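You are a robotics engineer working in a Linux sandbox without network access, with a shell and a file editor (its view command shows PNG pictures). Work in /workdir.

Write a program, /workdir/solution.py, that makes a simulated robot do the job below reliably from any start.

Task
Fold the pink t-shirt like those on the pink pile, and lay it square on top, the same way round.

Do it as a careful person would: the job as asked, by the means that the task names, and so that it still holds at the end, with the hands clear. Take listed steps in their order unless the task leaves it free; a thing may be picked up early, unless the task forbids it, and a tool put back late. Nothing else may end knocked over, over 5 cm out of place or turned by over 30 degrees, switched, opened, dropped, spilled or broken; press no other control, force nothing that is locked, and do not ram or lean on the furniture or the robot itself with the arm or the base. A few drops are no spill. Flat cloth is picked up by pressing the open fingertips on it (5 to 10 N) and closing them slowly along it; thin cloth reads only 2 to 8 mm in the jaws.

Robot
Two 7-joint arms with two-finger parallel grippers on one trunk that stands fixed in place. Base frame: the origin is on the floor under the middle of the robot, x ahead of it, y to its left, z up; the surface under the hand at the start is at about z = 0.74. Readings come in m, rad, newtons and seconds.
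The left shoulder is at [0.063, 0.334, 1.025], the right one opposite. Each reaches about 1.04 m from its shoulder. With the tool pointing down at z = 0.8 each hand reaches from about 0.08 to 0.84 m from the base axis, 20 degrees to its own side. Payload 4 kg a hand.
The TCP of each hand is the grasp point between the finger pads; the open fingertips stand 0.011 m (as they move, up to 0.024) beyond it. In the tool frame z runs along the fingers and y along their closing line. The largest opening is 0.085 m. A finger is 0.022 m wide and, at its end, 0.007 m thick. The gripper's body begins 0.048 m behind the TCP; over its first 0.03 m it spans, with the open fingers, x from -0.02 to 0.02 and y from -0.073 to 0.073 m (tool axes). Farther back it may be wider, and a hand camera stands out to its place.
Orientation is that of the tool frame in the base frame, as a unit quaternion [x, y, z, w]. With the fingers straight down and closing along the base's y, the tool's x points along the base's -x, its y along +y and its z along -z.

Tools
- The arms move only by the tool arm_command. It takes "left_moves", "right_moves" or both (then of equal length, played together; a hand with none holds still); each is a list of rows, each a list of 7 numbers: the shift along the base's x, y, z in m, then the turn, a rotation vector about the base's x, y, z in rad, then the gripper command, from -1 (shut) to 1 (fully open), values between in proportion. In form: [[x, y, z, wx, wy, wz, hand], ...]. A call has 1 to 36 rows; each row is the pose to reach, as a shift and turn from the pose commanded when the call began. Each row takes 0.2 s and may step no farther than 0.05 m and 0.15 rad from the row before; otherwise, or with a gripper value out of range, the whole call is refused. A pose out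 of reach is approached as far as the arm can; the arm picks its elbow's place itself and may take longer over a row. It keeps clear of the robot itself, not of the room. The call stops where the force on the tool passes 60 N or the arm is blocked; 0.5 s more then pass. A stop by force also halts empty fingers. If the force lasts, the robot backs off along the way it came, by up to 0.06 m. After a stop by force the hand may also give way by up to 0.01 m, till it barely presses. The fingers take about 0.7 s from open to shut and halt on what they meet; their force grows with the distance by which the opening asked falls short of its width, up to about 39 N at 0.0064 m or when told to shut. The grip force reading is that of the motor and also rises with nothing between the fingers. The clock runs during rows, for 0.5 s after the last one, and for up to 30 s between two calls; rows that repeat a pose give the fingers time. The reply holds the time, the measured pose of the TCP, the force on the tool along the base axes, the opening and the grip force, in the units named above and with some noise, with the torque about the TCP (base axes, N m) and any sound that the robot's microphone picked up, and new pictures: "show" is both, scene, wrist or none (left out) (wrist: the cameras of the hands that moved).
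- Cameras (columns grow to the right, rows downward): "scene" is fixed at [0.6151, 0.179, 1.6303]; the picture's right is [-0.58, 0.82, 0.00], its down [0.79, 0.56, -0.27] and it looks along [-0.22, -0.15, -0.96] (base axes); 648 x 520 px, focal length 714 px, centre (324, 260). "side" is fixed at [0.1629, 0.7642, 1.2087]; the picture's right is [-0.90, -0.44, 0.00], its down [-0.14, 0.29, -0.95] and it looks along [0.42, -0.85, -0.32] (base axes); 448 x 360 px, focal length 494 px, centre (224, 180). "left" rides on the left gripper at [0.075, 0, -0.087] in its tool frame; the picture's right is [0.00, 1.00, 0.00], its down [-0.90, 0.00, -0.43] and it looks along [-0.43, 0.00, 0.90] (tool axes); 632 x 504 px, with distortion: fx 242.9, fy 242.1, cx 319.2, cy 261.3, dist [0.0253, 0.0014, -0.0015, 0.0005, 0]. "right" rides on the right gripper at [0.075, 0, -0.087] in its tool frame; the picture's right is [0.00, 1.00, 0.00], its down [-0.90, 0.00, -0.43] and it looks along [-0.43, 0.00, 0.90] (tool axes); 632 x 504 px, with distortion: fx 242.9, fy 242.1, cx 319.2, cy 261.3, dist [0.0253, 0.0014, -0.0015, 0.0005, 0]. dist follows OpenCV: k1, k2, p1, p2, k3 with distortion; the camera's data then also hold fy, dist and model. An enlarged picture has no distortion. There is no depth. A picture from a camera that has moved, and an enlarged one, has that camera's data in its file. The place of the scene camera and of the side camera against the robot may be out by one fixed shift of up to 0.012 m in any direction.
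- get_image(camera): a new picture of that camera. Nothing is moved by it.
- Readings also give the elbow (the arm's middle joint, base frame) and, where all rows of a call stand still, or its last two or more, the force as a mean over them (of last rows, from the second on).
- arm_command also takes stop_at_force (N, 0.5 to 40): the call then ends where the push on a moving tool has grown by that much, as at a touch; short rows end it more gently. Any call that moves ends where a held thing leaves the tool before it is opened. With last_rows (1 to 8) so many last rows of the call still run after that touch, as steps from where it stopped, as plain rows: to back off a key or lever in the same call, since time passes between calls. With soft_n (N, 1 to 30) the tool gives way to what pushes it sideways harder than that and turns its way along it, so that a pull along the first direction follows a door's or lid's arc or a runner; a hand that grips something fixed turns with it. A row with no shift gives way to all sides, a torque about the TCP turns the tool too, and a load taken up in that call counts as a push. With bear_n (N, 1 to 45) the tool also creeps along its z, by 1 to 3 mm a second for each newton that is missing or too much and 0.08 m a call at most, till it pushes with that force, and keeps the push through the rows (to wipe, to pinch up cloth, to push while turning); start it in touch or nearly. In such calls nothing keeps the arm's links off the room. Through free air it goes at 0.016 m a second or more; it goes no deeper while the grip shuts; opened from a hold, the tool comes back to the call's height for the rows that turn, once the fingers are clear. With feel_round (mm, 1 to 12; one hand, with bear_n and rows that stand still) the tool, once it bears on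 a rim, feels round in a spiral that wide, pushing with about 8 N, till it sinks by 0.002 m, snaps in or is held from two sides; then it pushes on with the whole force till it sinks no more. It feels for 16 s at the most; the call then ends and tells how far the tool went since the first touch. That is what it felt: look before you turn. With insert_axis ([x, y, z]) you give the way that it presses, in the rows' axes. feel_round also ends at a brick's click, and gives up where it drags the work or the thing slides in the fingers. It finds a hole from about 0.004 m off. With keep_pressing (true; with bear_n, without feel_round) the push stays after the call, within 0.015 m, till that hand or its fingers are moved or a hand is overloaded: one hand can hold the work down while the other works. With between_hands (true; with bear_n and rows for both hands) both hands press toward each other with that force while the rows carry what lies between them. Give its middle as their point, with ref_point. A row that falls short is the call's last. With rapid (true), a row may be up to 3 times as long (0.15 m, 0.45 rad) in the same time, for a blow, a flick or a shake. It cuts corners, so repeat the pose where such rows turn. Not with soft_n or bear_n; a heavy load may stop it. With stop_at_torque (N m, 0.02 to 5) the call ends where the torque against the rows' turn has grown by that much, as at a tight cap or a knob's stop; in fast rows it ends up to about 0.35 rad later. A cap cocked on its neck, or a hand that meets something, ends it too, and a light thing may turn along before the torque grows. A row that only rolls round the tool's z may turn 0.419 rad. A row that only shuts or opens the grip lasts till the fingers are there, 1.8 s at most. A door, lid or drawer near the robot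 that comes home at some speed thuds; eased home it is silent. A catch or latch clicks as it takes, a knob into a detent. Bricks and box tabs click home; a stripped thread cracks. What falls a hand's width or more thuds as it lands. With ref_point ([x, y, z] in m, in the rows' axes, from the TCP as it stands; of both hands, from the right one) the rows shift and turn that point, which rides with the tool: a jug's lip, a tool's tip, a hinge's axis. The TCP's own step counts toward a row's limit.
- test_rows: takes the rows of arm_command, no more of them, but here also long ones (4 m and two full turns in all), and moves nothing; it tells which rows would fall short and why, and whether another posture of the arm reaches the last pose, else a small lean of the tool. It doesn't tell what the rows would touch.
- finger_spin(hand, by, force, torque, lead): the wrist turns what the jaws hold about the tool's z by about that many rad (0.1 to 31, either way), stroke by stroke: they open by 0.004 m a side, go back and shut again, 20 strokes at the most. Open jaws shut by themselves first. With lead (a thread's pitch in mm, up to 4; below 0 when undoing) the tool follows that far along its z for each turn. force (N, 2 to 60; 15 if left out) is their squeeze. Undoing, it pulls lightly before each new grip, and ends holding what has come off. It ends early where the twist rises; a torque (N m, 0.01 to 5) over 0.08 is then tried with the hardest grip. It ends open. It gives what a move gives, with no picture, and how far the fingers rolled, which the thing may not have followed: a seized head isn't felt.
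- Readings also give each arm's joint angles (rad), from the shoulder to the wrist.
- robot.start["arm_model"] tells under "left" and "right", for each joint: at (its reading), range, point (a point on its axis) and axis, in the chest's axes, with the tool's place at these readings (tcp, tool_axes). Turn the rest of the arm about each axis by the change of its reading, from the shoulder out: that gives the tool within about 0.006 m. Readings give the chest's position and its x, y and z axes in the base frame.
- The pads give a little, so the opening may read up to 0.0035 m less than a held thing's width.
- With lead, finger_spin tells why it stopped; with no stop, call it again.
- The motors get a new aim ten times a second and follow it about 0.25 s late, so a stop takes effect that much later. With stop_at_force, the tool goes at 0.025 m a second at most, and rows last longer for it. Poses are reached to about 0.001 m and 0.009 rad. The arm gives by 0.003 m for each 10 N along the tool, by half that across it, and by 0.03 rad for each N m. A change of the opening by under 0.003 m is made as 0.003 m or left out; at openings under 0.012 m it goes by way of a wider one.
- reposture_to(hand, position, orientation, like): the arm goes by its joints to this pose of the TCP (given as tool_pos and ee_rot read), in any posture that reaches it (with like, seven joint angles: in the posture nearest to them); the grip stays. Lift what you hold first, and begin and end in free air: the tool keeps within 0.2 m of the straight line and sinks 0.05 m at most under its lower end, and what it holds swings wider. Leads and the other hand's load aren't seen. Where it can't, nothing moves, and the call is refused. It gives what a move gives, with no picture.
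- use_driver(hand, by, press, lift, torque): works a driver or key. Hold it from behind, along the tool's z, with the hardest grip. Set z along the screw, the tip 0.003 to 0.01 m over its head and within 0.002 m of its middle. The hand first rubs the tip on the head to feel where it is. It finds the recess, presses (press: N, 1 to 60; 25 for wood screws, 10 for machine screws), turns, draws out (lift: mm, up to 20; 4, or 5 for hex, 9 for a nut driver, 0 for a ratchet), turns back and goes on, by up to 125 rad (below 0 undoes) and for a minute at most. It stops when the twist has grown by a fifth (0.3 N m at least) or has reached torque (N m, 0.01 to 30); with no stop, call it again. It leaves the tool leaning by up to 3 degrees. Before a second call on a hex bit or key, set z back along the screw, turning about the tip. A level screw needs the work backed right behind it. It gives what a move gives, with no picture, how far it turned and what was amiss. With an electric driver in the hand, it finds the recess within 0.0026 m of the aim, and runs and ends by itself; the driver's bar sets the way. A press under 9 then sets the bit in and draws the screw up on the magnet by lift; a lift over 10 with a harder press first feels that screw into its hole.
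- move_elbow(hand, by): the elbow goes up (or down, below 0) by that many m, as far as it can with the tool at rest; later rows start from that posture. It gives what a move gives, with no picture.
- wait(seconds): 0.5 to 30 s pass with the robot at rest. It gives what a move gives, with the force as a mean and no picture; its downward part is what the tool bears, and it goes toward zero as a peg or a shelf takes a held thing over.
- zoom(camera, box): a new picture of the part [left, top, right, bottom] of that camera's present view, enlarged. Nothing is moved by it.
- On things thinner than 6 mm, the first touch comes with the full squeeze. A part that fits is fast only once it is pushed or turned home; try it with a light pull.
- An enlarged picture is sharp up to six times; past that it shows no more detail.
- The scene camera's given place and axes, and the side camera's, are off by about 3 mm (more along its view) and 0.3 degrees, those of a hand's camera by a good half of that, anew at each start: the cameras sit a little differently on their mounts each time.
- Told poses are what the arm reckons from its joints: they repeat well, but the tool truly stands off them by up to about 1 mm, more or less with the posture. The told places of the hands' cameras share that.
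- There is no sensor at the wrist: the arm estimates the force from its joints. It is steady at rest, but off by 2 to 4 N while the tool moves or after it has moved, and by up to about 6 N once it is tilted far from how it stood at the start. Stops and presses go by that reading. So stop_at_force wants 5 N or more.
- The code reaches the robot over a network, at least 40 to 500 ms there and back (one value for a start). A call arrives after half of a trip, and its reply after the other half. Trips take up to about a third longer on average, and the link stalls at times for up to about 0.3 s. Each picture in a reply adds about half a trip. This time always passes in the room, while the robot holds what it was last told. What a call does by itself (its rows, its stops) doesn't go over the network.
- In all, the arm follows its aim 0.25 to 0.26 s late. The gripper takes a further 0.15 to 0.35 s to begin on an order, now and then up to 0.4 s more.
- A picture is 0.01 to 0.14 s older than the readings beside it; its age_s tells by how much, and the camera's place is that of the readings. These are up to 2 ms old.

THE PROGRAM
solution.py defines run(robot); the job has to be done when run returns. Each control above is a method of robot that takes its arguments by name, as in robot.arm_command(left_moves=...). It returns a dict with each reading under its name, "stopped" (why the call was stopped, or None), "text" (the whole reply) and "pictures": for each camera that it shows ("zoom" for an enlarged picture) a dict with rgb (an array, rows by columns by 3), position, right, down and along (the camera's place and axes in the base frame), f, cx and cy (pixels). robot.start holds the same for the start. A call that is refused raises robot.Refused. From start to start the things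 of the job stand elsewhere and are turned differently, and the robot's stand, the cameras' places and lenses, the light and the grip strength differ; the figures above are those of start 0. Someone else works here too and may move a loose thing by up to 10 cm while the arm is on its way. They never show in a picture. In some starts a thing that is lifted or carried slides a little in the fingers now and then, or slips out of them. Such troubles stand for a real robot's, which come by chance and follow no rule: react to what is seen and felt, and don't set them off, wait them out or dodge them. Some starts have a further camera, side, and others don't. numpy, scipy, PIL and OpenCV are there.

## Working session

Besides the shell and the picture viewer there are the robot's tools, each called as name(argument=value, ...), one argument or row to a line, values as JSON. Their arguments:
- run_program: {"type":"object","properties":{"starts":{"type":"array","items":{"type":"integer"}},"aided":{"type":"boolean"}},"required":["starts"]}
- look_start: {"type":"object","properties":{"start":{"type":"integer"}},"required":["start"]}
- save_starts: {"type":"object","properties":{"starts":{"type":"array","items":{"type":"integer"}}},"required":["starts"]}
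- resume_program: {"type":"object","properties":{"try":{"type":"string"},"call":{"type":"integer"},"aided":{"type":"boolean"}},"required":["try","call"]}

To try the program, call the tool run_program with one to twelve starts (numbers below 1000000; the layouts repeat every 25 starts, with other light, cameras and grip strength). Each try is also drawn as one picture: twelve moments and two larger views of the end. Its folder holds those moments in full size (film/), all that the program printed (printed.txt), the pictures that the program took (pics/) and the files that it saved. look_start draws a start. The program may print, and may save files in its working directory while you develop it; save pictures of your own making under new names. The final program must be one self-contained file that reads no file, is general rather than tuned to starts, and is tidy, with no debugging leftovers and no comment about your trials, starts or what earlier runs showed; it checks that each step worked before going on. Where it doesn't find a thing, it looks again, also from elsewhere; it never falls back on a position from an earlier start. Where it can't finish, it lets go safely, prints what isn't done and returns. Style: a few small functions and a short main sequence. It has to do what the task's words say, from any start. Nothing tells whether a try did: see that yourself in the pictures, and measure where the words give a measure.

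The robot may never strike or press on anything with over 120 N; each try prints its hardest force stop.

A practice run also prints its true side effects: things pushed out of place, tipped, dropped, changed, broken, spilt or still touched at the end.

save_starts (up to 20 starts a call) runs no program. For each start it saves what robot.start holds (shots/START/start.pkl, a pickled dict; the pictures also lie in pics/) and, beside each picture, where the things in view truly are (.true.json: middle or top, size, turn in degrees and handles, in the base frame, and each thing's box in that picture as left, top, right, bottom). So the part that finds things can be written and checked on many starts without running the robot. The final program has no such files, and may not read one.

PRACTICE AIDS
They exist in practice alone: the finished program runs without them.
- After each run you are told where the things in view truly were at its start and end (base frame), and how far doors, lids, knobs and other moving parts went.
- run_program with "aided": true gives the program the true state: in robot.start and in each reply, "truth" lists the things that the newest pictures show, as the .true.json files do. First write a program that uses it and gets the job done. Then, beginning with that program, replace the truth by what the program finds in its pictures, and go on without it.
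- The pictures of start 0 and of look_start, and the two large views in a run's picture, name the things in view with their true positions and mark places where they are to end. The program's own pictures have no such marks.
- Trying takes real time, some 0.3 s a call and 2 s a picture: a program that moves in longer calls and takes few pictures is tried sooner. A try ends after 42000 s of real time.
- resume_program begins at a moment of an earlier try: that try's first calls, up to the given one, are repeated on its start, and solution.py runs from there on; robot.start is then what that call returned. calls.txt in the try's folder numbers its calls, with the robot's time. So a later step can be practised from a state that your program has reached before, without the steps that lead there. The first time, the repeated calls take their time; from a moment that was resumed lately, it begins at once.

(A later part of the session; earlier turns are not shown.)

run_program(
  starts=[304,318,321,316,310,306,309,300,305,307,324,319],
)

```text
start 304: the program ran to its end; ended at 321 s after 140 calls; force stops 0; side effects: none; picture: runs/020_start304/film.png
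truly, at the start (base frame, m): pink t-shirt middle [0.528, -0.504, 0.766], its own corners (two of the hem, then the upper outer ends) [[0.483, -0.484, 0.742], [0.535, -0.518, 0.767], [0.438, -0.416, 0.742], [0.499, -0.587, 0.741]], the middle of its top edge [0.607, -0.406, 0.743], 20% lying open; folded pink t-shirt middle [0.616, -0.763, 0.771], turned -80.0 degrees; folded pink t-shirt middle [0.627, -0.751, 0.75], turned -83.0 degrees
truly, at the end (base frame, m): pink t-shirt middle [0.603, -0.774, 0.795], its own corners (two of the hem, then the upper outer ends) [[0.715, -0.709, 0.786], [0.725, -0.818, 0.785], [0.641, -0.718, 0.794], [0.642, -0.809, 0.794]], the middle of its top edge [0.721, -0.771, 0.783], 26% lying open; thermometer box middle [0.52, 0.66, 0.749], turned 4.0 degrees; folded pink t-shirt middle [0.603, -0.767, 0.771], turned -81.0 degrees; white mailer right inner wall middle [0.492, 0.796, 0.741], turned to 0.0 degrees (shut 90.0, open 0.0); folded pink t-shirt middle [0.619, -0.762, 0.75], turned -83.0 degrees; white mailer right front ear middle [0.4, 0.873, 0.741], turned to -0.0 degrees (shut 90.0, open 0.0); white mailer right outer wall middle [0.492, 0.865, 0.741], turned to 0.0 degrees (shut 90.0, open 0.0)
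truly, parts that move: white mailer right inner wall turns from 90 (shut) to 0 (open) degrees: 0 at the start, 0 to 0 on the way, 0 at the end; white mailer right wall top turns from 90 (shut) to 0 (open) degrees: 0 at the start, 0 to 0 on the way, 0 at the end; white mailer right front ear turns from 90 (shut) to 0 (open) degrees: -0 at the start, -0 to -0 on the way, -0 at the end; white mailer right outer wall turns from 90 (shut) to 0 (open) degrees: 0 at the start, 0 to 0 on the way, 0 at the end
The t-shirt lies folded on the pile.

start 318: the program ran to its end; ended at 302 s after 135 calls; force stops 0; side effects: none; picture: runs/020_start318/film.png
truly, at the start (base frame, m): pink t-shirt middle [0.553, -0.216, 0.766], its own corners (two of the hem, then the upper outer ends) [[0.506, -0.2, 0.742], [0.561, -0.229, 0.767], [0.455, -0.137, 0.742], [0.533, -0.301, 0.741]], the middle of its top edge [0.622, -0.11, 0.743], 20% lying open; folded pink t-shirt middle [0.649, -0.594, 0.771], turned -108.0 degrees; folded pink t-shirt middle [0.659, -0.593, 0.75], turned -111.0 degrees
truly, at the end (base frame, m): pink t-shirt middle [0.635, -0.597, 0.798], its own corners (two of the hem, then the upper outer ends) [[0.756, -0.529, 0.783], [0.704, -0.672, 0.783], [0.677, -0.542, 0.799], [0.659, -0.644, 0.801]], the middle of its top edge [0.735, -0.64, 0.786], 24% lying open; folded pink t-shirt middle [0.638, -0.586, 0.771], turned -109.0 degrees; folded pink t-shirt middle [0.646, -0.593, 0.75], turned -110.0 degrees
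The t-shirt lies folded on the pile.

start 321: the program ran to its end; ended at 424 s after 182 calls; force stops 0; side effects: none; picture: runs/020_start321/film.png
truly, at the start (base frame, m): pink t-shirt middle [0.435, -0.467, 0.766], its own corners (two of the hem, then the upper outer ends) [[0.39, -0.447, 0.742], [0.442, -0.481, 0.767], [0.345, -0.379, 0.742], [0.406, -0.55, 0.741]], the middle of its top edge [0.514, -0.369, 0.743], 20% lying open; folded pink t-shirt middle [0.4, -0.796, 0.771], turned -81.0 degrees; folded pink t-shirt middle [0.412, -0.784, 0.75], turned -84.0 degrees
truly, at the end (base frame, m): pink t-shirt middle [0.392, -0.804, 0.795], its own corners (two of the hem, then the upper outer ends) [[0.495, -0.712, 0.792], [0.51, -0.823, 0.793], [0.406, -0.734, 0.791], [0.42, -0.83, 0.799]], the middle of its top edge [0.512, -0.783, 0.783], 26% lying open; thermometer box middle [0.37, 0.71, 0.749], turned 4.0 degrees; folded pink t-shirt middle [0.404, -0.795, 0.771], turned -77.0 degrees; folded pink t-shirt middle [0.414, -0.79, 0.75], turned -80.0 degrees; white mailer right inner wall middle [0.342, 0.846, 0.741], turned to 0.0 degrees (shut 90.0, open 0.0)
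truly, parts that move: white mailer right inner wall turns from 90 (shut) to 0 (open) degrees: 0 at the start, 0 to 0 on the way, 0 at the end; white mailer right wall top turns from 90 (shut) to 0 (open) degrees: 0 at the start, 0 to 0 on the way, 0 at the end
The t-shirt lies folded on the pile.

start 316: the program ran to its end; ended at 292 s after 112 calls; force stops 0; side effects: none; picture: runs/020_start316/film.png
truly, at the start (base frame, m): pink t-shirt middle [0.493, 0.054, 0.766], its own corners (two of the hem, then the upper outer ends) [[0.443, 0.055, 0.742], [0.504, 0.043, 0.767], [0.376, 0.099, 0.742], [0.499, -0.034, 0.741]], the middle of its top edge [0.527, 0.175, 0.743], 20% lying open; folded pink t-shirt middle [0.533, -0.358, 0.771], turned -69.0 degrees; folded pink t-shirt middle [0.542, -0.347, 0.75], turned -71.0 degrees
truly, at the end (base frame, m): pink t-shirt middle [0.529, -0.367, 0.795], its own corners (two of the hem, then the upper outer ends) [[0.638, -0.284, 0.792], [0.673, -0.399, 0.792], [0.553, -0.298, 0.791], [0.572, -0.4, 0.797]], the middle of its top edge [0.636, -0.324, 0.792], 25% lying open; folded pink t-shirt middle [0.533, -0.358, 0.771], turned -69.0 degrees
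The t-shirt lies folded on the pile.

start 310: the program ran to its end; ended at 291 s after 120 calls; force stops 0; side effects: none; picture: runs/020_start310/film.png
truly, at the start (base frame, m): pink t-shirt middle [0.473, 0.129, 0.766], its own corners (two of the hem, then the upper outer ends) [[0.432, 0.158, 0.742], [0.477, 0.114, 0.767], [0.402, 0.233, 0.742], [0.428, 0.053, 0.741]], the middle of its top edge [0.569, 0.21, 0.743], 20% lying open; folded pink t-shirt middle [0.449, -0.21, 0.771], turned -76.0 degrees; folded pink t-shirt middle [0.459, -0.197, 0.75], turned -78.0 degrees
truly, at the end (base frame, m): pink t-shirt middle [0.442, -0.204, 0.796], its own corners (two of the hem, then the upper outer ends) [[0.553, -0.152, 0.777], [0.561, -0.214, 0.791], [0.475, -0.146, 0.791], [0.42, -0.174, 0.795]], the middle of its top edge [0.555, -0.192, 0.793], 25% lying open
The t-shirt lies folded on the pile.

start 306: the program ran to its end; ended at 270 s after 106 calls; force stops 0; side effects: none; picture: runs/020_start306/film.png
truly, at the start (base frame, m): pink t-shirt middle [0.469, 0.021, 0.766], its own corners (two of the hem, then the upper outer ends) [[0.419, 0.026, 0.742], [0.479, 0.01, 0.767], [0.356, 0.077, 0.742], [0.467, -0.067, 0.741]], the middle of its top edge [0.513, 0.139, 0.743], 20% lying open; folded pink t-shirt middle [0.53, -0.4, 0.771], turned -105.0 degrees; folded pink t-shirt middle [0.54, -0.401, 0.75], turned -108.0 degrees
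truly, at the end (base frame, m): pink t-shirt middle [0.533, -0.404, 0.796], its own corners (two of the hem, then the upper outer ends) [[0.658, -0.396, 0.789], [0.623, -0.503, 0.788], [0.587, -0.357, 0.793], [0.544, -0.434, 0.793]], the middle of its top edge [0.641, -0.439, 0.789], 26% lying open; folded pink t-shirt middle [0.53, -0.4, 0.771], turned -105.0 degrees; folded pink t-shirt middle [0.54, -0.401, 0.75], turned -108.0 degrees
The t-shirt lies folded on the pile.

start 309: the program ran to its end; ended at 253 s after 111 calls; force stops 0; side effects: none; picture: runs/020_start309/film.png
truly, at the start (base frame, m): pink t-shirt middle [0.488, 0.053, 0.766], its own corners (two of the hem, then the upper outer ends) [[0.456, 0.09, 0.742], [0.489, 0.037, 0.767], [0.443, 0.17, 0.742], [0.428, -0.011, 0.741]], the middle of its top edge [0.601, 0.109, 0.743], 20% lying open; folded pink t-shirt middle [0.5, -0.332, 0.771], turned -81.0 degrees; folded pink t-shirt middle [0.511, -0.319, 0.75], turned -83.0 degrees
truly, at the end (base frame, m): pink t-shirt middle [0.492, -0.335, 0.794], its own corners (two of the hem, then the upper outer ends) [[0.62, -0.292, 0.787], [0.637, -0.373, 0.792], [0.508, -0.261, 0.791], [0.501, -0.339, 0.795]], the middle of its top edge [0.593, -0.314, 0.79], 26% lying open; folded pink t-shirt middle [0.496, -0.332, 0.771], turned -80.0 degrees
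The t-shirt lies folded on the pile.

start 300: the program ran to its end; ended at 641 s after 260 calls; force stops 0; side effects: none; picture: runs/020_start300/film.png
truly, at the start (base frame, m): pink t-shirt middle [0.614, 0.156, 0.766], its own corners (two of the hem, then the upper outer ends) [[0.564, 0.162, 0.742], [0.624, 0.145, 0.767], [0.502, 0.214, 0.742], [0.61, 0.068, 0.741]], the middle of its top edge [0.661, 0.273, 0.743], 20% lying open; folded pink t-shirt middle [0.54, -0.286, 0.771], turned -95.0 degrees; folded pink t-shirt middle [0.549, -0.287, 0.75], turned -98.0 degrees
truly, at the end (base frame, m): pink t-shirt middle [0.536, -0.282, 0.795], its own corners (two of the hem, then the upper outer ends) [[0.664, -0.26, 0.785], [0.655, -0.35, 0.798], [0.57, -0.223, 0.791], [0.577, -0.313, 0.795]], the middle of its top edge [0.643, -0.309, 0.793], 25% lying open
Setback: the collar is not in the middle
The t-shirt lies folded on the pile.

start 305: the program ran to its end; ended at 282 s after 109 calls; force stops 0; side effects: none; picture: runs/020_start305/film.png
truly, at the start (base frame, m): pink t-shirt middle [0.615, -0.017, 0.766], its own corners (two of the hem, then the upper outer ends) [[0.572, 0.008, 0.742], [0.62, -0.031, 0.767], [0.535, 0.08, 0.742], [0.577, -0.096, 0.741]], the middle of its top edge [0.704, 0.072, 0.743], 20% lying open; folded pink t-shirt middle [0.653, -0.251, 0.771], turned -102.0 degrees; folded pink t-shirt middle [0.663, -0.254, 0.75], turned -105.0 degrees
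truly, at the end (base frame, m): pink t-shirt middle [0.652, -0.25, 0.797], its own corners (two of the hem, then the upper outer ends) [[0.771, -0.238, 0.791], [0.737, -0.318, 0.795], [0.703, -0.207, 0.791], [0.689, -0.303, 0.808]], the middle of its top edge [0.764, -0.291, 0.784], 25% lying open
The t-shirt lies folded on the pile.

start 307: the program ran to its end; ended at 275 s after 110 calls; force stops 0; side effects: none; picture: runs/020_start307/film.png
truly, at the start (base frame, m): pink t-shirt middle [0.409, 0.217, 0.766], its own corners (two of the hem, then the upper outer ends) [[0.364, 0.24, 0.742], [0.415, 0.203, 0.767], [0.323, 0.309, 0.742], [0.376, 0.135, 0.741]], the middle of its top edge [0.492, 0.311, 0.743], 20% lying open; folded pink t-shirt middle [0.453, -0.207, 0.771], turned -106.0 degrees; folded pink t-shirt middle [0.463, -0.207, 0.75], turned -108.0 degrees
truly, at the end (base frame, m): pink t-shirt middle [0.441, -0.206, 0.796], its own corners (two of the hem, then the upper outer ends) [[0.58, -0.178, 0.791], [0.543, -0.301, 0.801], [0.483, -0.147, 0.801], [0.465, -0.265, 0.795]], the middle of its top edge [0.549, -0.246, 0.796], 24% lying open
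The t-shirt lies folded on the pile.

start 324: the program ran to its end; ended at 268 s after 107 calls; force stops 0; side effects: none; picture: runs/020_start324/film.png
truly, at the start (base frame, m): pink t-shirt middle [0.613, 0.024, 0.766], its own corners (two of the hem, then the upper outer ends) [[0.579, 0.06, 0.742], [0.614, 0.009, 0.767], [0.564, 0.139, 0.742], [0.555, -0.042, 0.741]], the middle of its top edge [0.724, 0.084, 0.743], 20% lying open; folded pink t-shirt middle [0.556, -0.338, 0.771], turned -90.0 degrees; folded pink t-shirt middle [0.565, -0.335, 0.75], turned -93.0 degrees
truly, at the end (base frame, m): pink t-shirt middle [0.551, -0.343, 0.797], its own corners (two of the hem, then the upper outer ends) [[0.67, -0.3, 0.785], [0.624, -0.436, 0.795], [0.601, -0.284, 0.801], [0.581, -0.326, 0.801]], the middle of its top edge [0.67, -0.353, 0.783], 25% lying open
The t-shirt lies folded on the pile.

start 319: the program ran to its end; ended at 283 s after 115 calls; force stops 0; side effects: none; picture: runs/020_start319/film.png
truly, at the start (base frame, m): pink t-shirt middle [0.519, 0.141, 0.766], its own corners (two of the hem, then the upper outer ends) [[0.484, 0.176, 0.742], [0.52, 0.125, 0.767], [0.466, 0.255, 0.742], [0.462, 0.073, 0.741]], the middle of its top edge [0.628, 0.204, 0.743], 20% lying open; folded pink t-shirt middle [0.521, -0.155, 0.771], turned -81.0 degrees; folded pink t-shirt middle [0.533, -0.144, 0.75], turned -84.0 degrees
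truly, at the end (base frame, m): pink t-shirt middle [0.518, -0.155, 0.796], its own corners (two of the hem, then the upper outer ends) [[0.637, -0.06, 0.791], [0.618, -0.161, 0.8], [0.543, -0.084, 0.791], [0.537, -0.14, 0.79]], the middle of its top edge [0.636, -0.153, 0.793], 25% lying open
The t-shirt lies folded on the pile.
```

```bash
cd /workdir; cat dev/tk.py dev/end.py; cd dev && python3 tk.py 020 && cp ../tmp/a.png ../tmp/tk020.png; python3 end.py 020; cd ..; for s in runs/020_*; do echo $s; grep -E "^(check|tuck|setback|again|state|returned|fetch|grip|swing|packet)" $s/log.txt | cut -c1-150; done
```

```text
"""python3 dev/tk.py RUN [starts] : the last saved top view of each try (or all of the given starts)"""
import sys,glob,cv2,numpy as np
run=sys.argv[1]; ims=[]
for d in sorted(glob.glob(f'/workdir/runs/{run}_start*')):
    s=d.split('start')[-1]; fs=sorted(glob.glob(d+'/k*.jpg'))
    if len(sys.argv)>2:
        if s not in sys.argv[2].split(','): continue
    else: fs=fs[-1:]
    for f in fs:
        im=cv2.imread(f); cv2.putText(im,s+' '+f[-11:-4],(3,14),0,.5,(255,255,0),1)
        for u in (-107,107):
            for v in (-122,122): cv2.drawMarker(im,(170+u,170+v),(0,255,0),0,10,1)
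        ims.append(im)
while len(ims)%4: ims.append(ims[0]*0)
cv2.imwrite('/workdir/tmp/a.png',np.vstack([np.hstack(ims[i:i+4]) for i in range(0,len(ims),4)]))
"""python3 dev/end.py RUN starts : picture over the pile at the check, with the pile's visible outline"""
from lays import *
run=sys.argv[1]; starts=[int(s) for s in sys.argv[2].split(',')] if len(sys.argv)>2 and sys.argv[2] else None
ims=[]; half=.175; n=385 if len(sys.argv)<4 else int(sys.argv[3])
for s,d in dirs(run,starts):
    L=open(d+'/log.txt').read(); F=[f for g in groups(d) for f in g]
    for m in re.finditer('^check.*',L,re.M):
        k=len(re.findall(r"get_image \{'camera': '(?:left|right)'",L[:m.start()]))
        f=np.array(eval(re.findall(r'^pile (\[[^]]*\])',L[:m.start()],re.M)[-1]))
        p=min((loadpic(x) for x in F[k-2:k]),key=lambda p:np.linalg.norm(p['position'][:2]-f[:2]))
        g=(np.indices((n,n)).transpose(1,2,0)[...,::-1]-n/2)*(1,-1)*2*half/n
        P=np.dstack([placed(f,g),np.full((n,n),0.795)])-p['position']
        X,Y,Z=[P@np.array(p[k]) for k in ('right','down','along')]; X,Y=X/Z,Y/Z; r=1+p['dist'][0]*(X*X+Y*Y)
        im=cv2.remap(p['rgb'],(p['cx']+p['f']*X*r).astype(np.float32),(p['cy']+p['fy']*Y*r).astype(np.float32),cv2.INTER_CUBIC)[:,:,::-1].copy()
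        cv2.polylines(im,[np.round(rectangle(np.array([.21,.238]))*n/2/half+n/2).astype(np.int32)],True,(0,255,0),1); label(im,f'{s}'); ims.append(im)
        t=re.findall(r'truth (\[\[.*?\]\]) (\[.*?\]) ([\d.]+) ([\d.]+) (\[\[.*\]\])',L[:m.start()])
        V=re.findall(r'^variant \d+ (.*)',L[:m.start()],re.M); G=re.findall(r'^grip (\S+ \S+)',L[:m.start()],re.M)
        print(s,*([tuple(v.values()) if isinstance(v,dict) else v for v in eval(V[-1]).values()] if V else ()),'| grip',*G[-1:],'|',m.group(0)[6:])
        if t:
            t=t[-1]; own=np.array(eval(t[0])); 
            print('      top',t[3],'open',t[2],'hem',*[np.round([*within(f,c[:2]),c[2]],3).tolist() for c in own[:2]],'neck',np.round([*within(f,eval(t[1])[:2]),eval(t[1])[2]],3).tolist())
cv2.imwrite('/workdir/tmp/a.png',mont(ims,4 if len(ims)<=12 else 5))
300 | grip 0.002 0.006 | [-0.114, -0.117] [0.108, 0.133] [0.026, 0.143] 0.048 [-0.113, 0.073] 0.015
300 | grip 0.006 0.006 | [-0.102, -0.121] [0.107, 0.123] [0.014, 0.124] 0.045 [0.105, 0.065] 0.01
300 | grip 0.006 0.006 | [-0.102, -0.122] [0.104, 0.124] [0.014, 0.124] 0.045 [0.101, 0.068] 0.008
304 | grip 0.006 0.007 | [-0.098, -0.124] [0.11, 0.128] [0.015, 0.128] 0.046 [0.108, 0.076] 0.008
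305 | grip 0.005 0.006 | [-0.101, -0.123] [0.101, 0.127] [0.012, 0.134] 0.045 [0.099, 0.072] 0.006
306 | grip 0.006 0.007 | [-0.103, -0.115] [0.108, 0.13] [0.005, 0.135] 0.046 [-0.101, 0.073] 0.007
307 | grip 0.007 0.008 | [-0.101, -0.127] [0.106, 0.118] [0.006, 0.114] 0.046 [0.104, 0.058] 0.006
309 | grip 0.006 0.005 | [-0.103, -0.123] [0.108, 0.126] [-0.004, 0.107] 0.046 [0.106, 0.078] 0.011
309 | grip 0.006 0.005 | [-0.104, -0.123] [0.101, 0.125] [-0.005, 0.106] 0.045 [-0.102, 0.048] 0.009
310 | grip 0.006 0.006 | [-0.105, -0.127] [0.1, 0.12] [-0.0, 0.122] 0.046 [-0.103, 0.061] 0.006
316 | grip 0.006 0.006 | [-0.097, -0.126] [0.106, 0.118] [0.007, 0.116] 0.045 [-0.095, 0.052] 0.005
318 | grip 0.005 0.006 | [-0.102, -0.114] [0.116, 0.124] [0.019, 0.128] 0.046 [-0.099, 0.051] 0.007
319 | grip 0.006 0.006 | [-0.107, -0.126] [0.1, 0.125] [0.01, 0.123] 0.046 [-0.106, 0.078] 0.011
319 | grip 0.006 0.006 | [-0.1, -0.126] [0.101, 0.124] [0.011, 0.123] 0.045 [-0.098, 0.043] 0.004
321 | grip 0.005 0.006 | [-0.105, -0.132] [0.101, 0.119] [0.015, 0.119] 0.045 [-0.102, 0.055] 0.012
321 | grip 0.005 0.006 | [-0.099, -0.132] [0.101, 0.119] [0.015, 0.119] 0.045 [-0.098, 0.049] 0.007
324 | grip 0.006 0.004 | [-0.099, -0.124] [0.109, 0.122] [0.01, 0.133] 0.045 [0.106, 0.046] 0.008
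runs/020_start300
state [0.615, -0.031, -2.401] 0.011 0.036 0.0 False
state [0.651, 0.276, 0.776] 0.004 0.11 0.122 False
state [0.846, 0.11, -0.058] 0.007 0.174 1.0 False
packet [0.749, 0.097, 3.009] [0.191, 0.243] 0.913
swing 1.6 0.12 [9.2, 5.6, 6.5, 4.7, 5.1, 7.1, 4.6, 5.1, 5.7, 3.6, 3.6, 3.8, 2.7, 2.7, 2.4, 4.4, 3.2, 2.9]
packet [0.522, 0.037, -1.648] [0.188, 0.238] 0.926
again ('left', 0.0028)
again ('left', 0.002)
again ('left', 0.002)
grip 0.002 0.006 [-0.078, 0.002, -0.002] [-0.081, 0.506, -0.037]
check [-0.114, -0.117] [0.108, 0.133] [0.026, 0.143] 0.048 [-0.113, 0.073] 0.015
setback the collar is not in the middle
state [0.725, 0.115, 0.345] 0.01 0.065 0.0 True
state [0.495, 0.349, 1.11] 0.008 0.097 0.22 True
state [0.621, -0.046, -0.85] 0.005 0.116 0.134 False
state [0.847, 0.118, 0.009] 0.005 0.168 1.0 False
packet [0.762, 0.117, -3.043] [0.192, 0.249] 0.9
swing 1.6 0.06 [5.5, 5.3, 6.6, 4.4, 5.3, 6.5, 4.6, 4.2, 4.1, 3.0, 2.9, 2.8, 3.9, 2.6, 2.7, 5.7, 5.2, 4.4]
packet [0.608, 0.012, -1.441] [0.189, 0.247] 0.906
grip 0.006 0.006 [0.125, 0.297, 0.037] [0.13, 0.704, 0.089]
check [-0.102, -0.121] [0.107, 0.123] [0.014, 0.124] 0.045 [0.105, 0.065] 0.01
tuck [0.105, 0.065]
check [-0.102, -0.122] [0.104, 0.124] [0.014, 0.124] 0.045 [0.101, 0.068] 0.008
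runs/020_start304
state [0.332, -0.472, 2.284] 0.011 0.038 0.0 False
state [0.637, -0.086, 0.821] 0.004 0.111 0.146 False
state [0.847, -0.16, -0.043] 0.006 0.172 1.0 False
again ('left', 0.0007)
packet [0.75, -0.167, 3.051] [0.189, 0.243] 0.907
swing -1.6 0.06 [4.0, 2.7, 2.6, 2.4, 2.2, 2.3, 3.0, 3.2, 3.9, 10.5, 11.3, 13.1, 12.0, 11.3, 13.8, 21.2, 14.8, 14.6]
packet [0.596, -0.067, 1.51] [0.191, 0.235] 0.931
grip 0.006 0.007 [-0.058, 0.507, -0.029] [-0.062, 0.1, -0.003]
check [-0.098, -0.124] [0.11, 0.128] [0.015, 0.128] 0.046 [0.108, 0.076] 0.008
returned [-0.013, -0.007]
runs/020_start305
state [0.422, 0.039, 2.2] 0.011 0.034 0.0 False
state [0.635, 0.324, 0.75] 0.005 0.103 0.122 False
state [0.848, 0.14, -0.1] 0.005 0.175 0.805 False
packet [0.748, 0.139, 3.055] [0.19, 0.25] 0.908
swing 1.6 0.12 [12.1, 6.4, 7.5, 6.4, 5.7, 6.1, 5.2, 5.5, 6.5, 3.7, 4.1, 4.4, 2.7, 2.7, 2.3, 4.9, 2.6, 2.3]
packet [0.525, 0.062, -1.658] [0.194, 0.238] 0.924
grip 0.005 0.006 [-0.09, -0.196, 0.009] [-0.082, 0.204, -0.012]
check [-0.101, -0.123] [0.101, 0.127] [0.012, 0.134] 0.045 [0.099, 0.072] 0.006
runs/020_start306
state [0.472, -0.165, -2.384] 0.011 0.035 0.0 False
state [0.644, 0.197, 0.748] 0.003 0.117 0.195 False
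state [0.724, 0.011, -0.038] 0.005 0.168 0.878 False
packet [0.636, 0.001, -3.142] [0.188, 0.246] 0.903
swing -1.3 0.12 [4.9, 5.5, 4.2, 3.8, 3.8, 3.8, 2.4, 2.2, 2.2, 2.6, 2.5, 2.3, 4.1, 3.8, 3.9, 6.3, 6.2, 4.6]
packet [0.413, 0.056, 1.831] [0.197, 0.242] 0.862
grip 0.006 0.007 [0.258, 0.197, 0.052] [0.262, -0.196, -0.048]
check [-0.103, -0.115] [0.108, 0.13] [0.005, 0.135] 0.046 [-0.101, 0.073] 0.007
runs/020_start307
state [0.531, 0.252, -0.394] 0.011 0.035 0.0 False
state [0.626, 0.392, 0.821] 0.006 0.114 0.232 False
state [0.74, 0.158, -0.088] 0.006 0.168 0.866 False
packet [0.654, 0.163, 3.058] [0.193, 0.248] 0.881
swing 1.6 0.12 [6.2, 7.1, 6.8, 5.8, 6.6, 6.7, 5.8, 7.2, 9.7, 4.2, 4.3, 5.1, 2.9, 3.2, 2.3, 3.9, 3.9, 3.3]
packet [0.433, 0.096, -1.631] [0.191, 0.246] 0.883
grip 0.007 0.008 [-0.061, -0.295, 0.009] [-0.062, 0.104, -0.003]
check [-0.101, -0.127] [0.106, 0.118] [0.006, 0.114] 0.046 [0.104, 0.058] 0.006
runs/020_start309
state [0.614, 0.04, -0.763] 0.011 0.035 0.0 False
state [0.647, 0.224, 0.698] 0.004 0.106 0.049 False
state [0.846, 0.046, -0.035] 0.006 0.173 0.988 False
packet [0.749, 0.036, 3.074] [0.187, 0.251] 0.916
swing -1.3 0.12 [7.0, 7.2, 6.8, 6.0, 5.3, 6.4, 3.9, 3.3, 3.2, 4.4, 4.1, 4.2, 4.6, 3.8, 3.8, 7.9, 6.1, 5.4]
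packet [0.532, 0.11, 1.751] [0.184, 0.249] 0.931
grip 0.006 0.005 [0.339, 0.67, 0.239] [0.18, 0.305, 0.06]
check [-0.103, -0.123] [0.108, 0.126] [-0.004, 0.107] 0.046 [0.106, 0.078] 0.011
tuck [0.106, 0.078]
check [-0.104, -0.123] [0.101, 0.125] [-0.005, 0.106] 0.045 [-0.102, 0.048] 0.009
runs/020_start310
state [0.598, 0.15, -0.537] 0.011 0.035 0.0 False
state [0.638, 0.354, 0.644] 0.006 0.107 0.0 False
state [0.749, 0.201, -0.06] 0.005 0.174 0.963 False
packet [0.656, 0.197, -3.142] [0.192, 0.246] 0.895
swing 1.6 0.06 [11.3, 10.2, 9.1, 8.3, 8.3, 8.3, 8.4, 11.5, 9.0, 4.4, 4.4, 5.5, 2.9, 2.7, 3.3, 3.3, 2.9, 2.8]
packet [0.499, 0.108, -1.571] [0.184, 0.246] 0.914
grip 0.006 0.006 [-2.989, 0.004, -0.004] [-0.011, 0.918, -0.003]
check [-0.105, -0.127] [0.1, 0.12] [-0.0, 0.122] 0.046 [-0.103, 0.061] 0.006
runs/020_start316
state [0.515, -0.134, -2.29] 0.011 0.036 0.0 False
state [0.642, 0.225, 0.766] 0.004 0.114 0.159 False
state [0.757, 0.094, -0.034] 0.006 0.173 1.0 False
packet [0.671, 0.09, -3.095] [0.184, 0.251] 0.925
swing 1.6 0.06 [5.6, 6.5, 5.5, 5.5, 6.2, 6.2, 4.0, 4.8, 4.5, 4.7, 3.9, 3.8, 4.3, 3.3, 4.1, 5.2, 4.5, 4.3]
packet [0.523, -0.002, -1.571] [0.184, 0.242] 0.942
grip 0.006 0.006 [-3.14, 0.006, 0.004] [-0.013, 0.92, -0.006]
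check [-0.097, -0.126] [0.106, 0.118] [0.007, 0.116] 0.045 [-0.095, 0.052] 0.005
runs/020_start318
state [0.522, -0.402, -2.609] 0.011 0.036 0.0 False
state [0.658, 0.197, 0.771] 0.004 0.116 0.183 False
state [0.828, -0.011, 0.009] 0.005 0.166 0.927 False
packet [0.74, -0.022, -3.053] [0.19, 0.253] 0.866
swing -1.6 0.12 [5.3, 4.6, 4.6, 4.6, 3.3, 2.6, 4.7, 3.5, 3.3, 6.8, 6.9, 6.5, 7.2, 8.3, 10.1, 8.3, 8.8, 9.3]
packet [0.512, 0.05, 1.689] [0.188, 0.249] 0.859
again ('left', 0.0034)
grip 0.005 0.006 [0.114, 0.497, 0.061] [0.114, 0.099, 0.016]
check [-0.102, -0.114] [0.116, 0.124] [0.019, 0.128] 0.046 [-0.099, 0.051] 0.007
returned [-0.016, -0.007]
returned [-0.012, 0.001]
runs/020_start319
state [0.404, -0.01, -3.052] 0.011 0.035 0.0 False
state [0.638, 0.421, 0.719] 0.004 0.113 0.146 False
state [0.791, 0.26, -0.069] 0.005 0.171 1.0 False
packet [0.695, 0.257, -3.089] [0.193, 0.245] 0.872
swing 1.6 0.06 [20.3, 13.3, 8.1, 14.3, 7.1, 8.7, 9.3, 6.6, 8.9, 4.5, 4.5, 4.6, 3.1, 2.5, 2.5, 4.1, 3.2, 3.1]
packet [0.544, 0.16, -1.537] [0.19, 0.24] 0.889
grip 0.006 0.006 [-0.12, 0.006, 0.002] [0.025, 0.501, 0.018]
check [-0.107, -0.126] [0.1, 0.125] [0.01, 0.123] 0.046 [-0.106, 0.078] 0.011
tuck [-0.106, 0.078]
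check [-0.1, -0.126] [0.101, 0.124] [0.011, 0.123] 0.045 [-0.098, 0.043] 0.004
runs/020_start321
state [0.236, -0.433, 2.3] 0.011 0.037 0.0 False
state [0.663, -0.113, 0.489] 0.009 0.125 0.0 False
state [0.604, -0.015, 0.672] 0.007 0.105 0.0 True
state [0.638, -0.063, 0.643] 0.004 0.127 0.049 False
state [0.74, -0.108, -0.062] 0.005 0.174 0.951 False
packet [0.647, -0.108, -3.142] [0.186, 0.252] 0.927
swing -1.9 0 [2.0, 2.5, 3.9, 2.1, 2.3, 3.9, 3.7, 4.6, 4.4, 14.3, 12.7, 10.5, 34.9, 19.2, 23.0, 22.4, 14.5, 13.8]
packet [0.544, 0.016, 1.205] [0.189, 0.247] 0.918
again ('left', 0.0024)
grip 0.005 0.006 [-0.366, 0.559, -0.225] [-0.366, 0.19, -0.064]
check [-0.105, -0.132] [0.101, 0.119] [0.015, 0.119] 0.045 [-0.102, 0.055] 0.012
tuck [-0.102, 0.055]
check [-0.099, -0.132] [0.101, 0.119] [0.015, 0.119] 0.045 [-0.098, 0.049] 0.007
returned [-0.005, -0.0]
runs/020_start324
state [0.495, -0.122, -3.106] 0.011 0.036 0.0 False
state [0.703, 0.227, 0.781] 0.005 0.11 0.146 False
state [0.878, 0.043, -0.071] 0.006 0.17 0.915 False
packet [0.792, 0.032, -3.142] [0.186, 0.246] 0.919
swing -1.3 0.12 [5.8, 4.8, 5.2, 4.9, 4.3, 4.6, 4.7, 3.7, 3.3, 5.2, 3.7, 3.5, 5.7, 5.1, 3.5, 8.0, 7.2, 6.4]
packet [0.579, 0.099, 1.875] [0.19, 0.24] 0.909
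grip 0.006 0.004 [0.308, 0.672, 0.214] [0.455, 0.27, 0.135]
check [-0.099, -0.124] [0.109, 0.122] [0.01, 0.133] 0.045 [0.106, 0.046] 0.008
```

View /workdir/tmp/a.png

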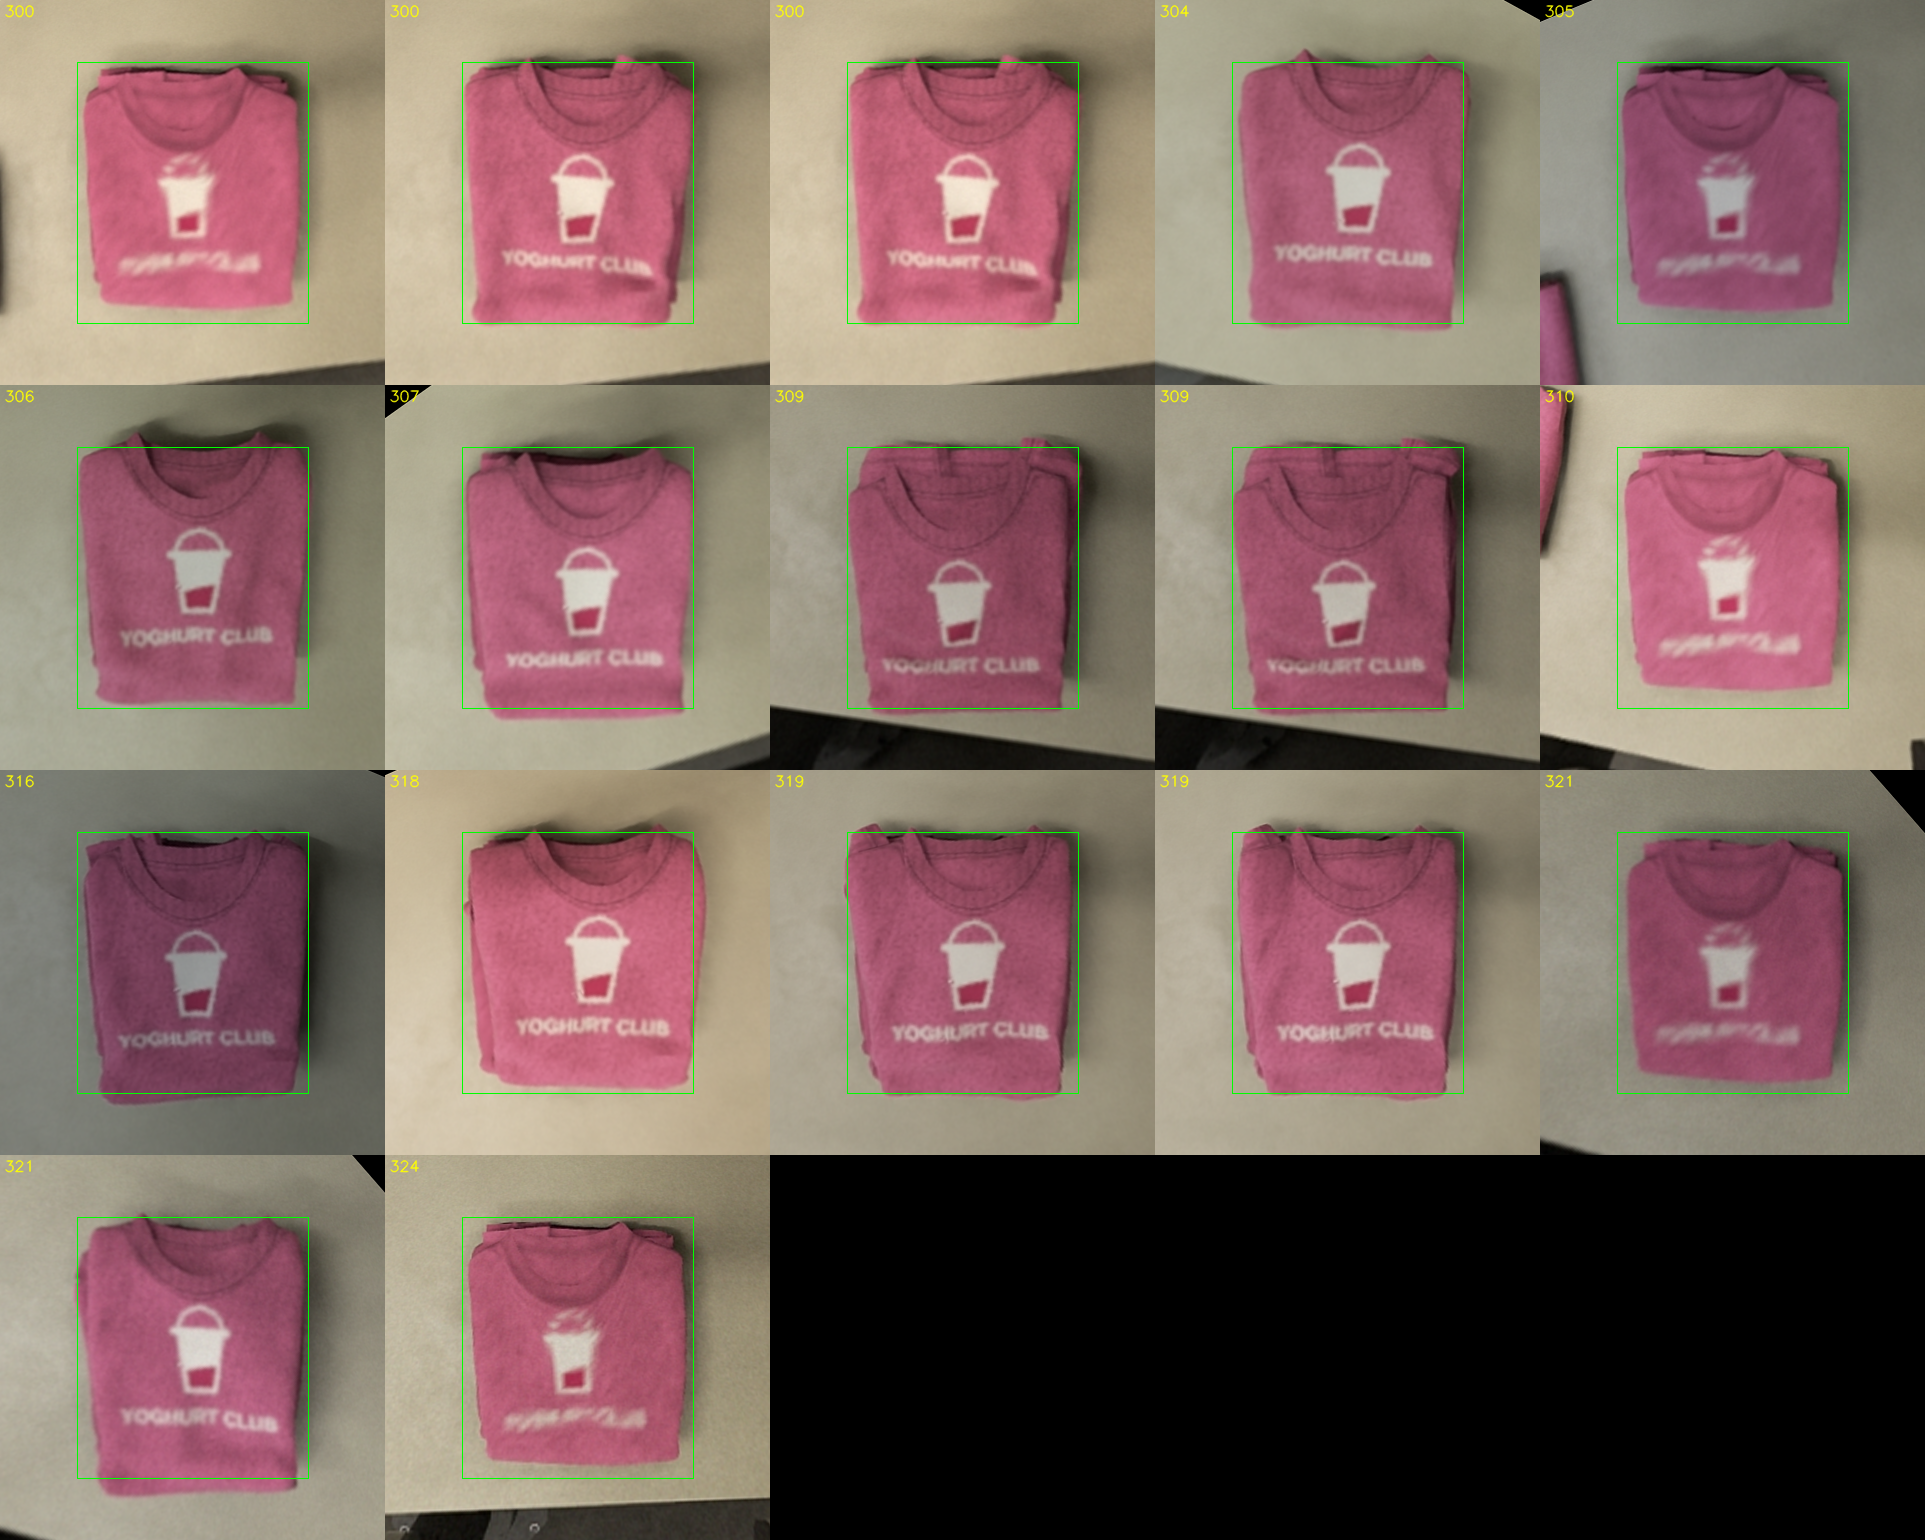

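View /workdir/runs/020_start309/film.png

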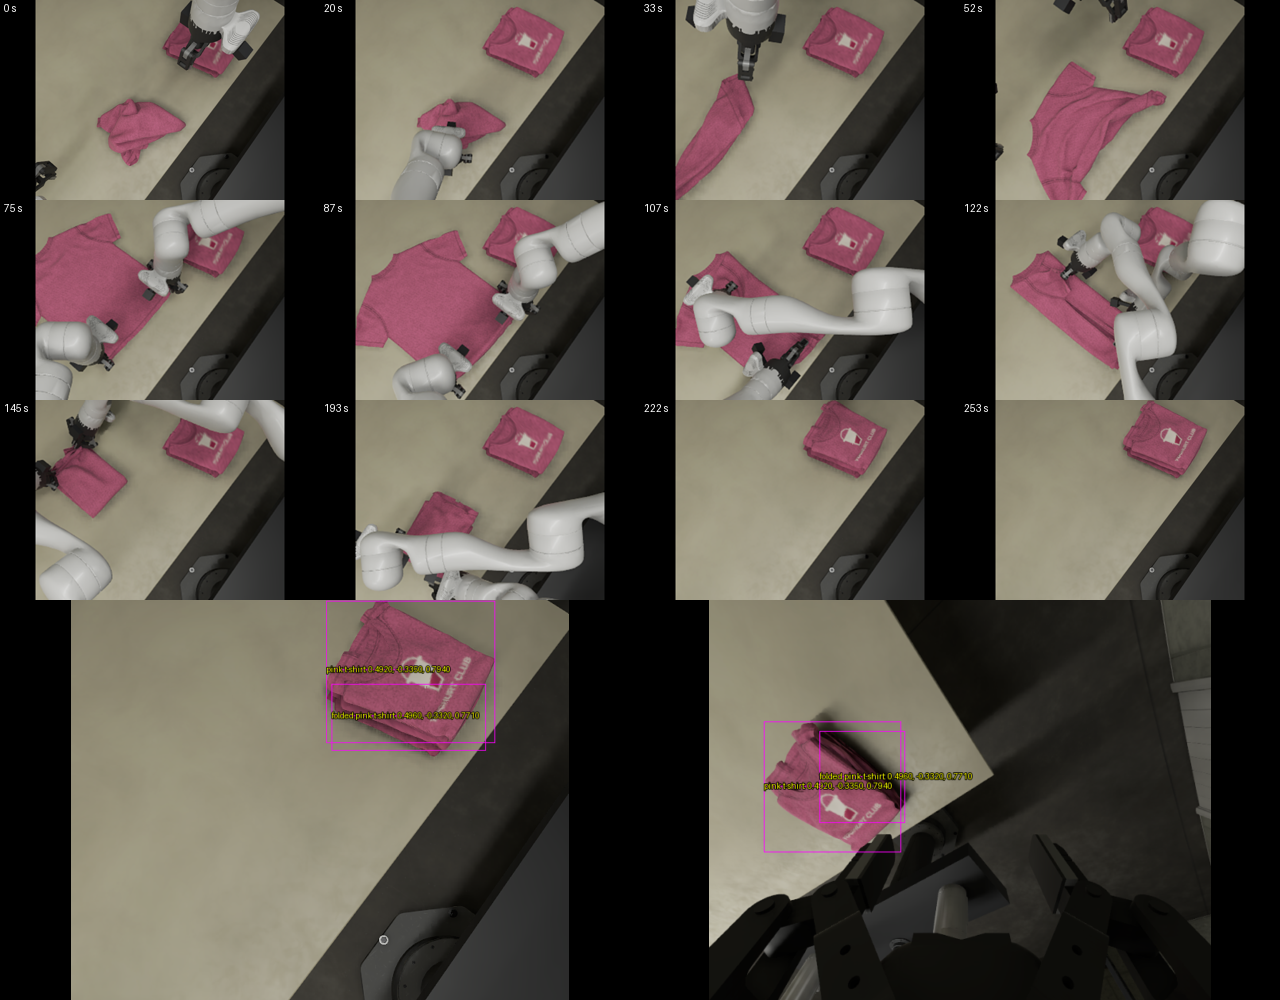

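View /workdir/tmp/tk020.png

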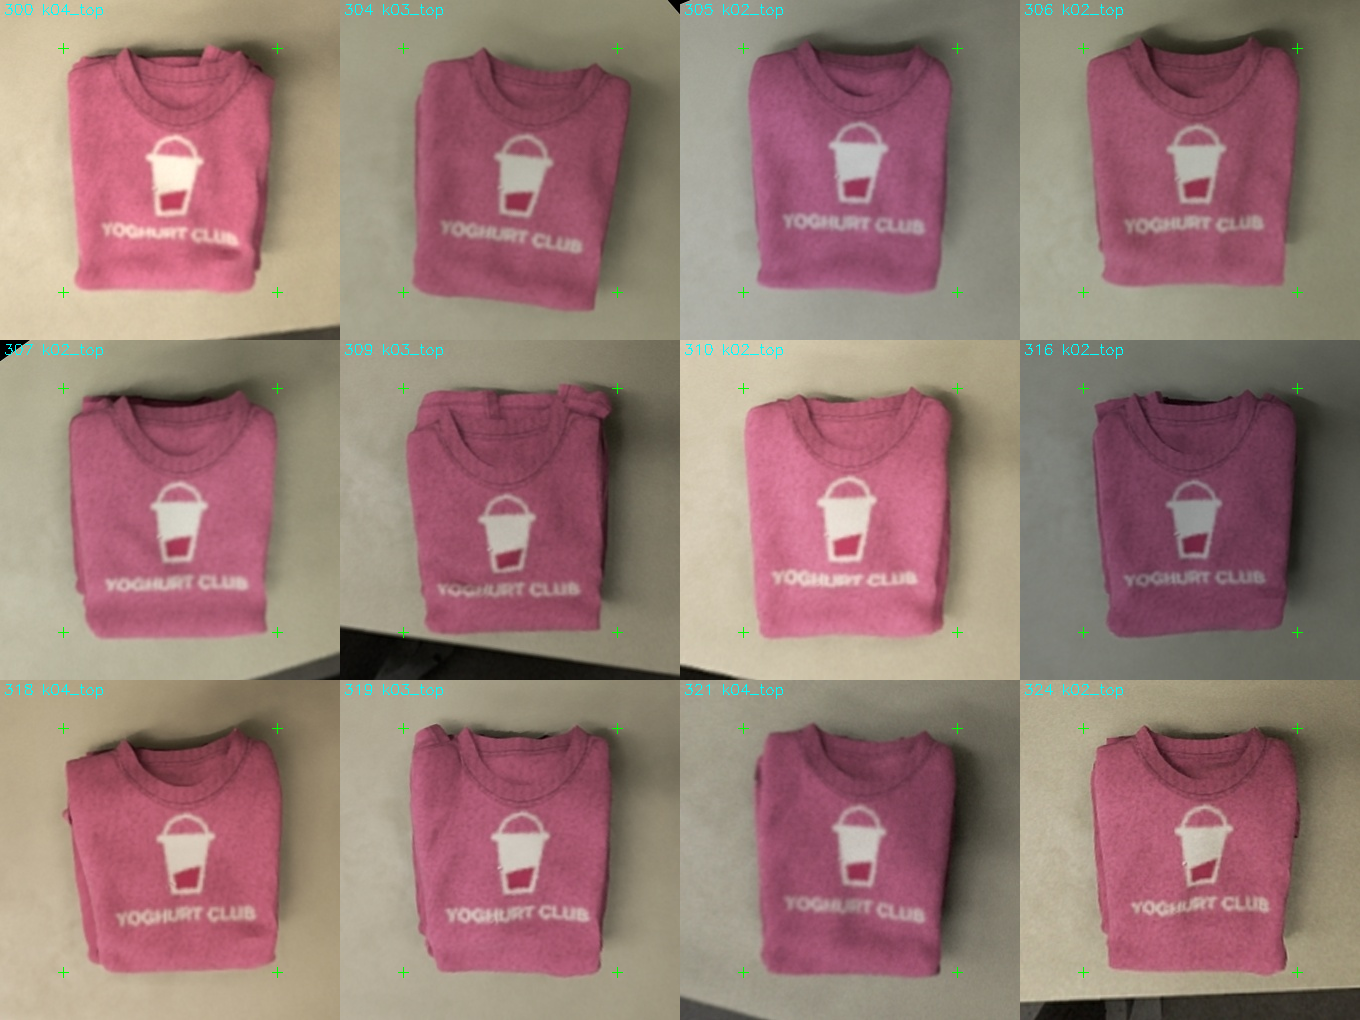

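```bash
cd /workdir; ls runs/020_start300 runs/020_start300/film | head -60; grep -hE "STOP|NOTE|REPOST" runs/020_*/log.txt | sed -E 's/.*(STOP|NOTE|REPOST)/\1/' | cut -c1-110 | sed -E 's/[0-9]+/N/g' | sort | uniq -c | sort -rn | head -20; grep -c NOTE runs/020_*/log.txt
```

```text
runs/020_start300:
calls.txt
film
film.png
k01_pile.jpg
k02_top.jpg
k03_top.jpg
k04_top.jpg
log.txt
pics
printed.txt
solution.py

runs/020_start300/film:
00_0s.png
01_24s.png
02_49s.png
03_84s.png
04_107s.png
05_142s.png
06_202s.png
07_264s.png
08_333s.png
09_439s.png
10_544s.png
11_641s.png
     19 REPOSTURE clock: N.N
      5 NOTE left hand out of reach, approached as far as the arm can: row N (row N: the arm would meet the other arm;
      3 NOTE left hand out of reach, approached as far as the arm can: row N (row N: joint N at its end (N is at the s
      2 NOTE right hand out of reach, approached as far as the arm can: row N (row N: joint N, N at its end (N is at t
      2 NOTE left hand out of reach, approached as far as the arm can: row N (row N: joint N, N at its end (N is at th
      1 NOTE right hand out of reach, approached as far as the arm can: row N (row N: the arm would meet the other arm
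      1 NOTE right hand out of reach, approached as far as the arm can: row N (row N: joint N at its end (N is at the 
runs/020_start300/log.txt:1
runs/020_start304/log.txt:4
runs/020_start305/log.txt:0
runs/020_start306/log.txt:0
runs/020_start307/log.txt:0
runs/020_start309/log.txt:0
runs/020_start310/log.txt:3
runs/020_start316/log.txt:0
runs/020_start318/log.txt:0
runs/020_start319/log.txt:2
runs/020_start321/log.txt:4
runs/020_start324/log.txt:0
```

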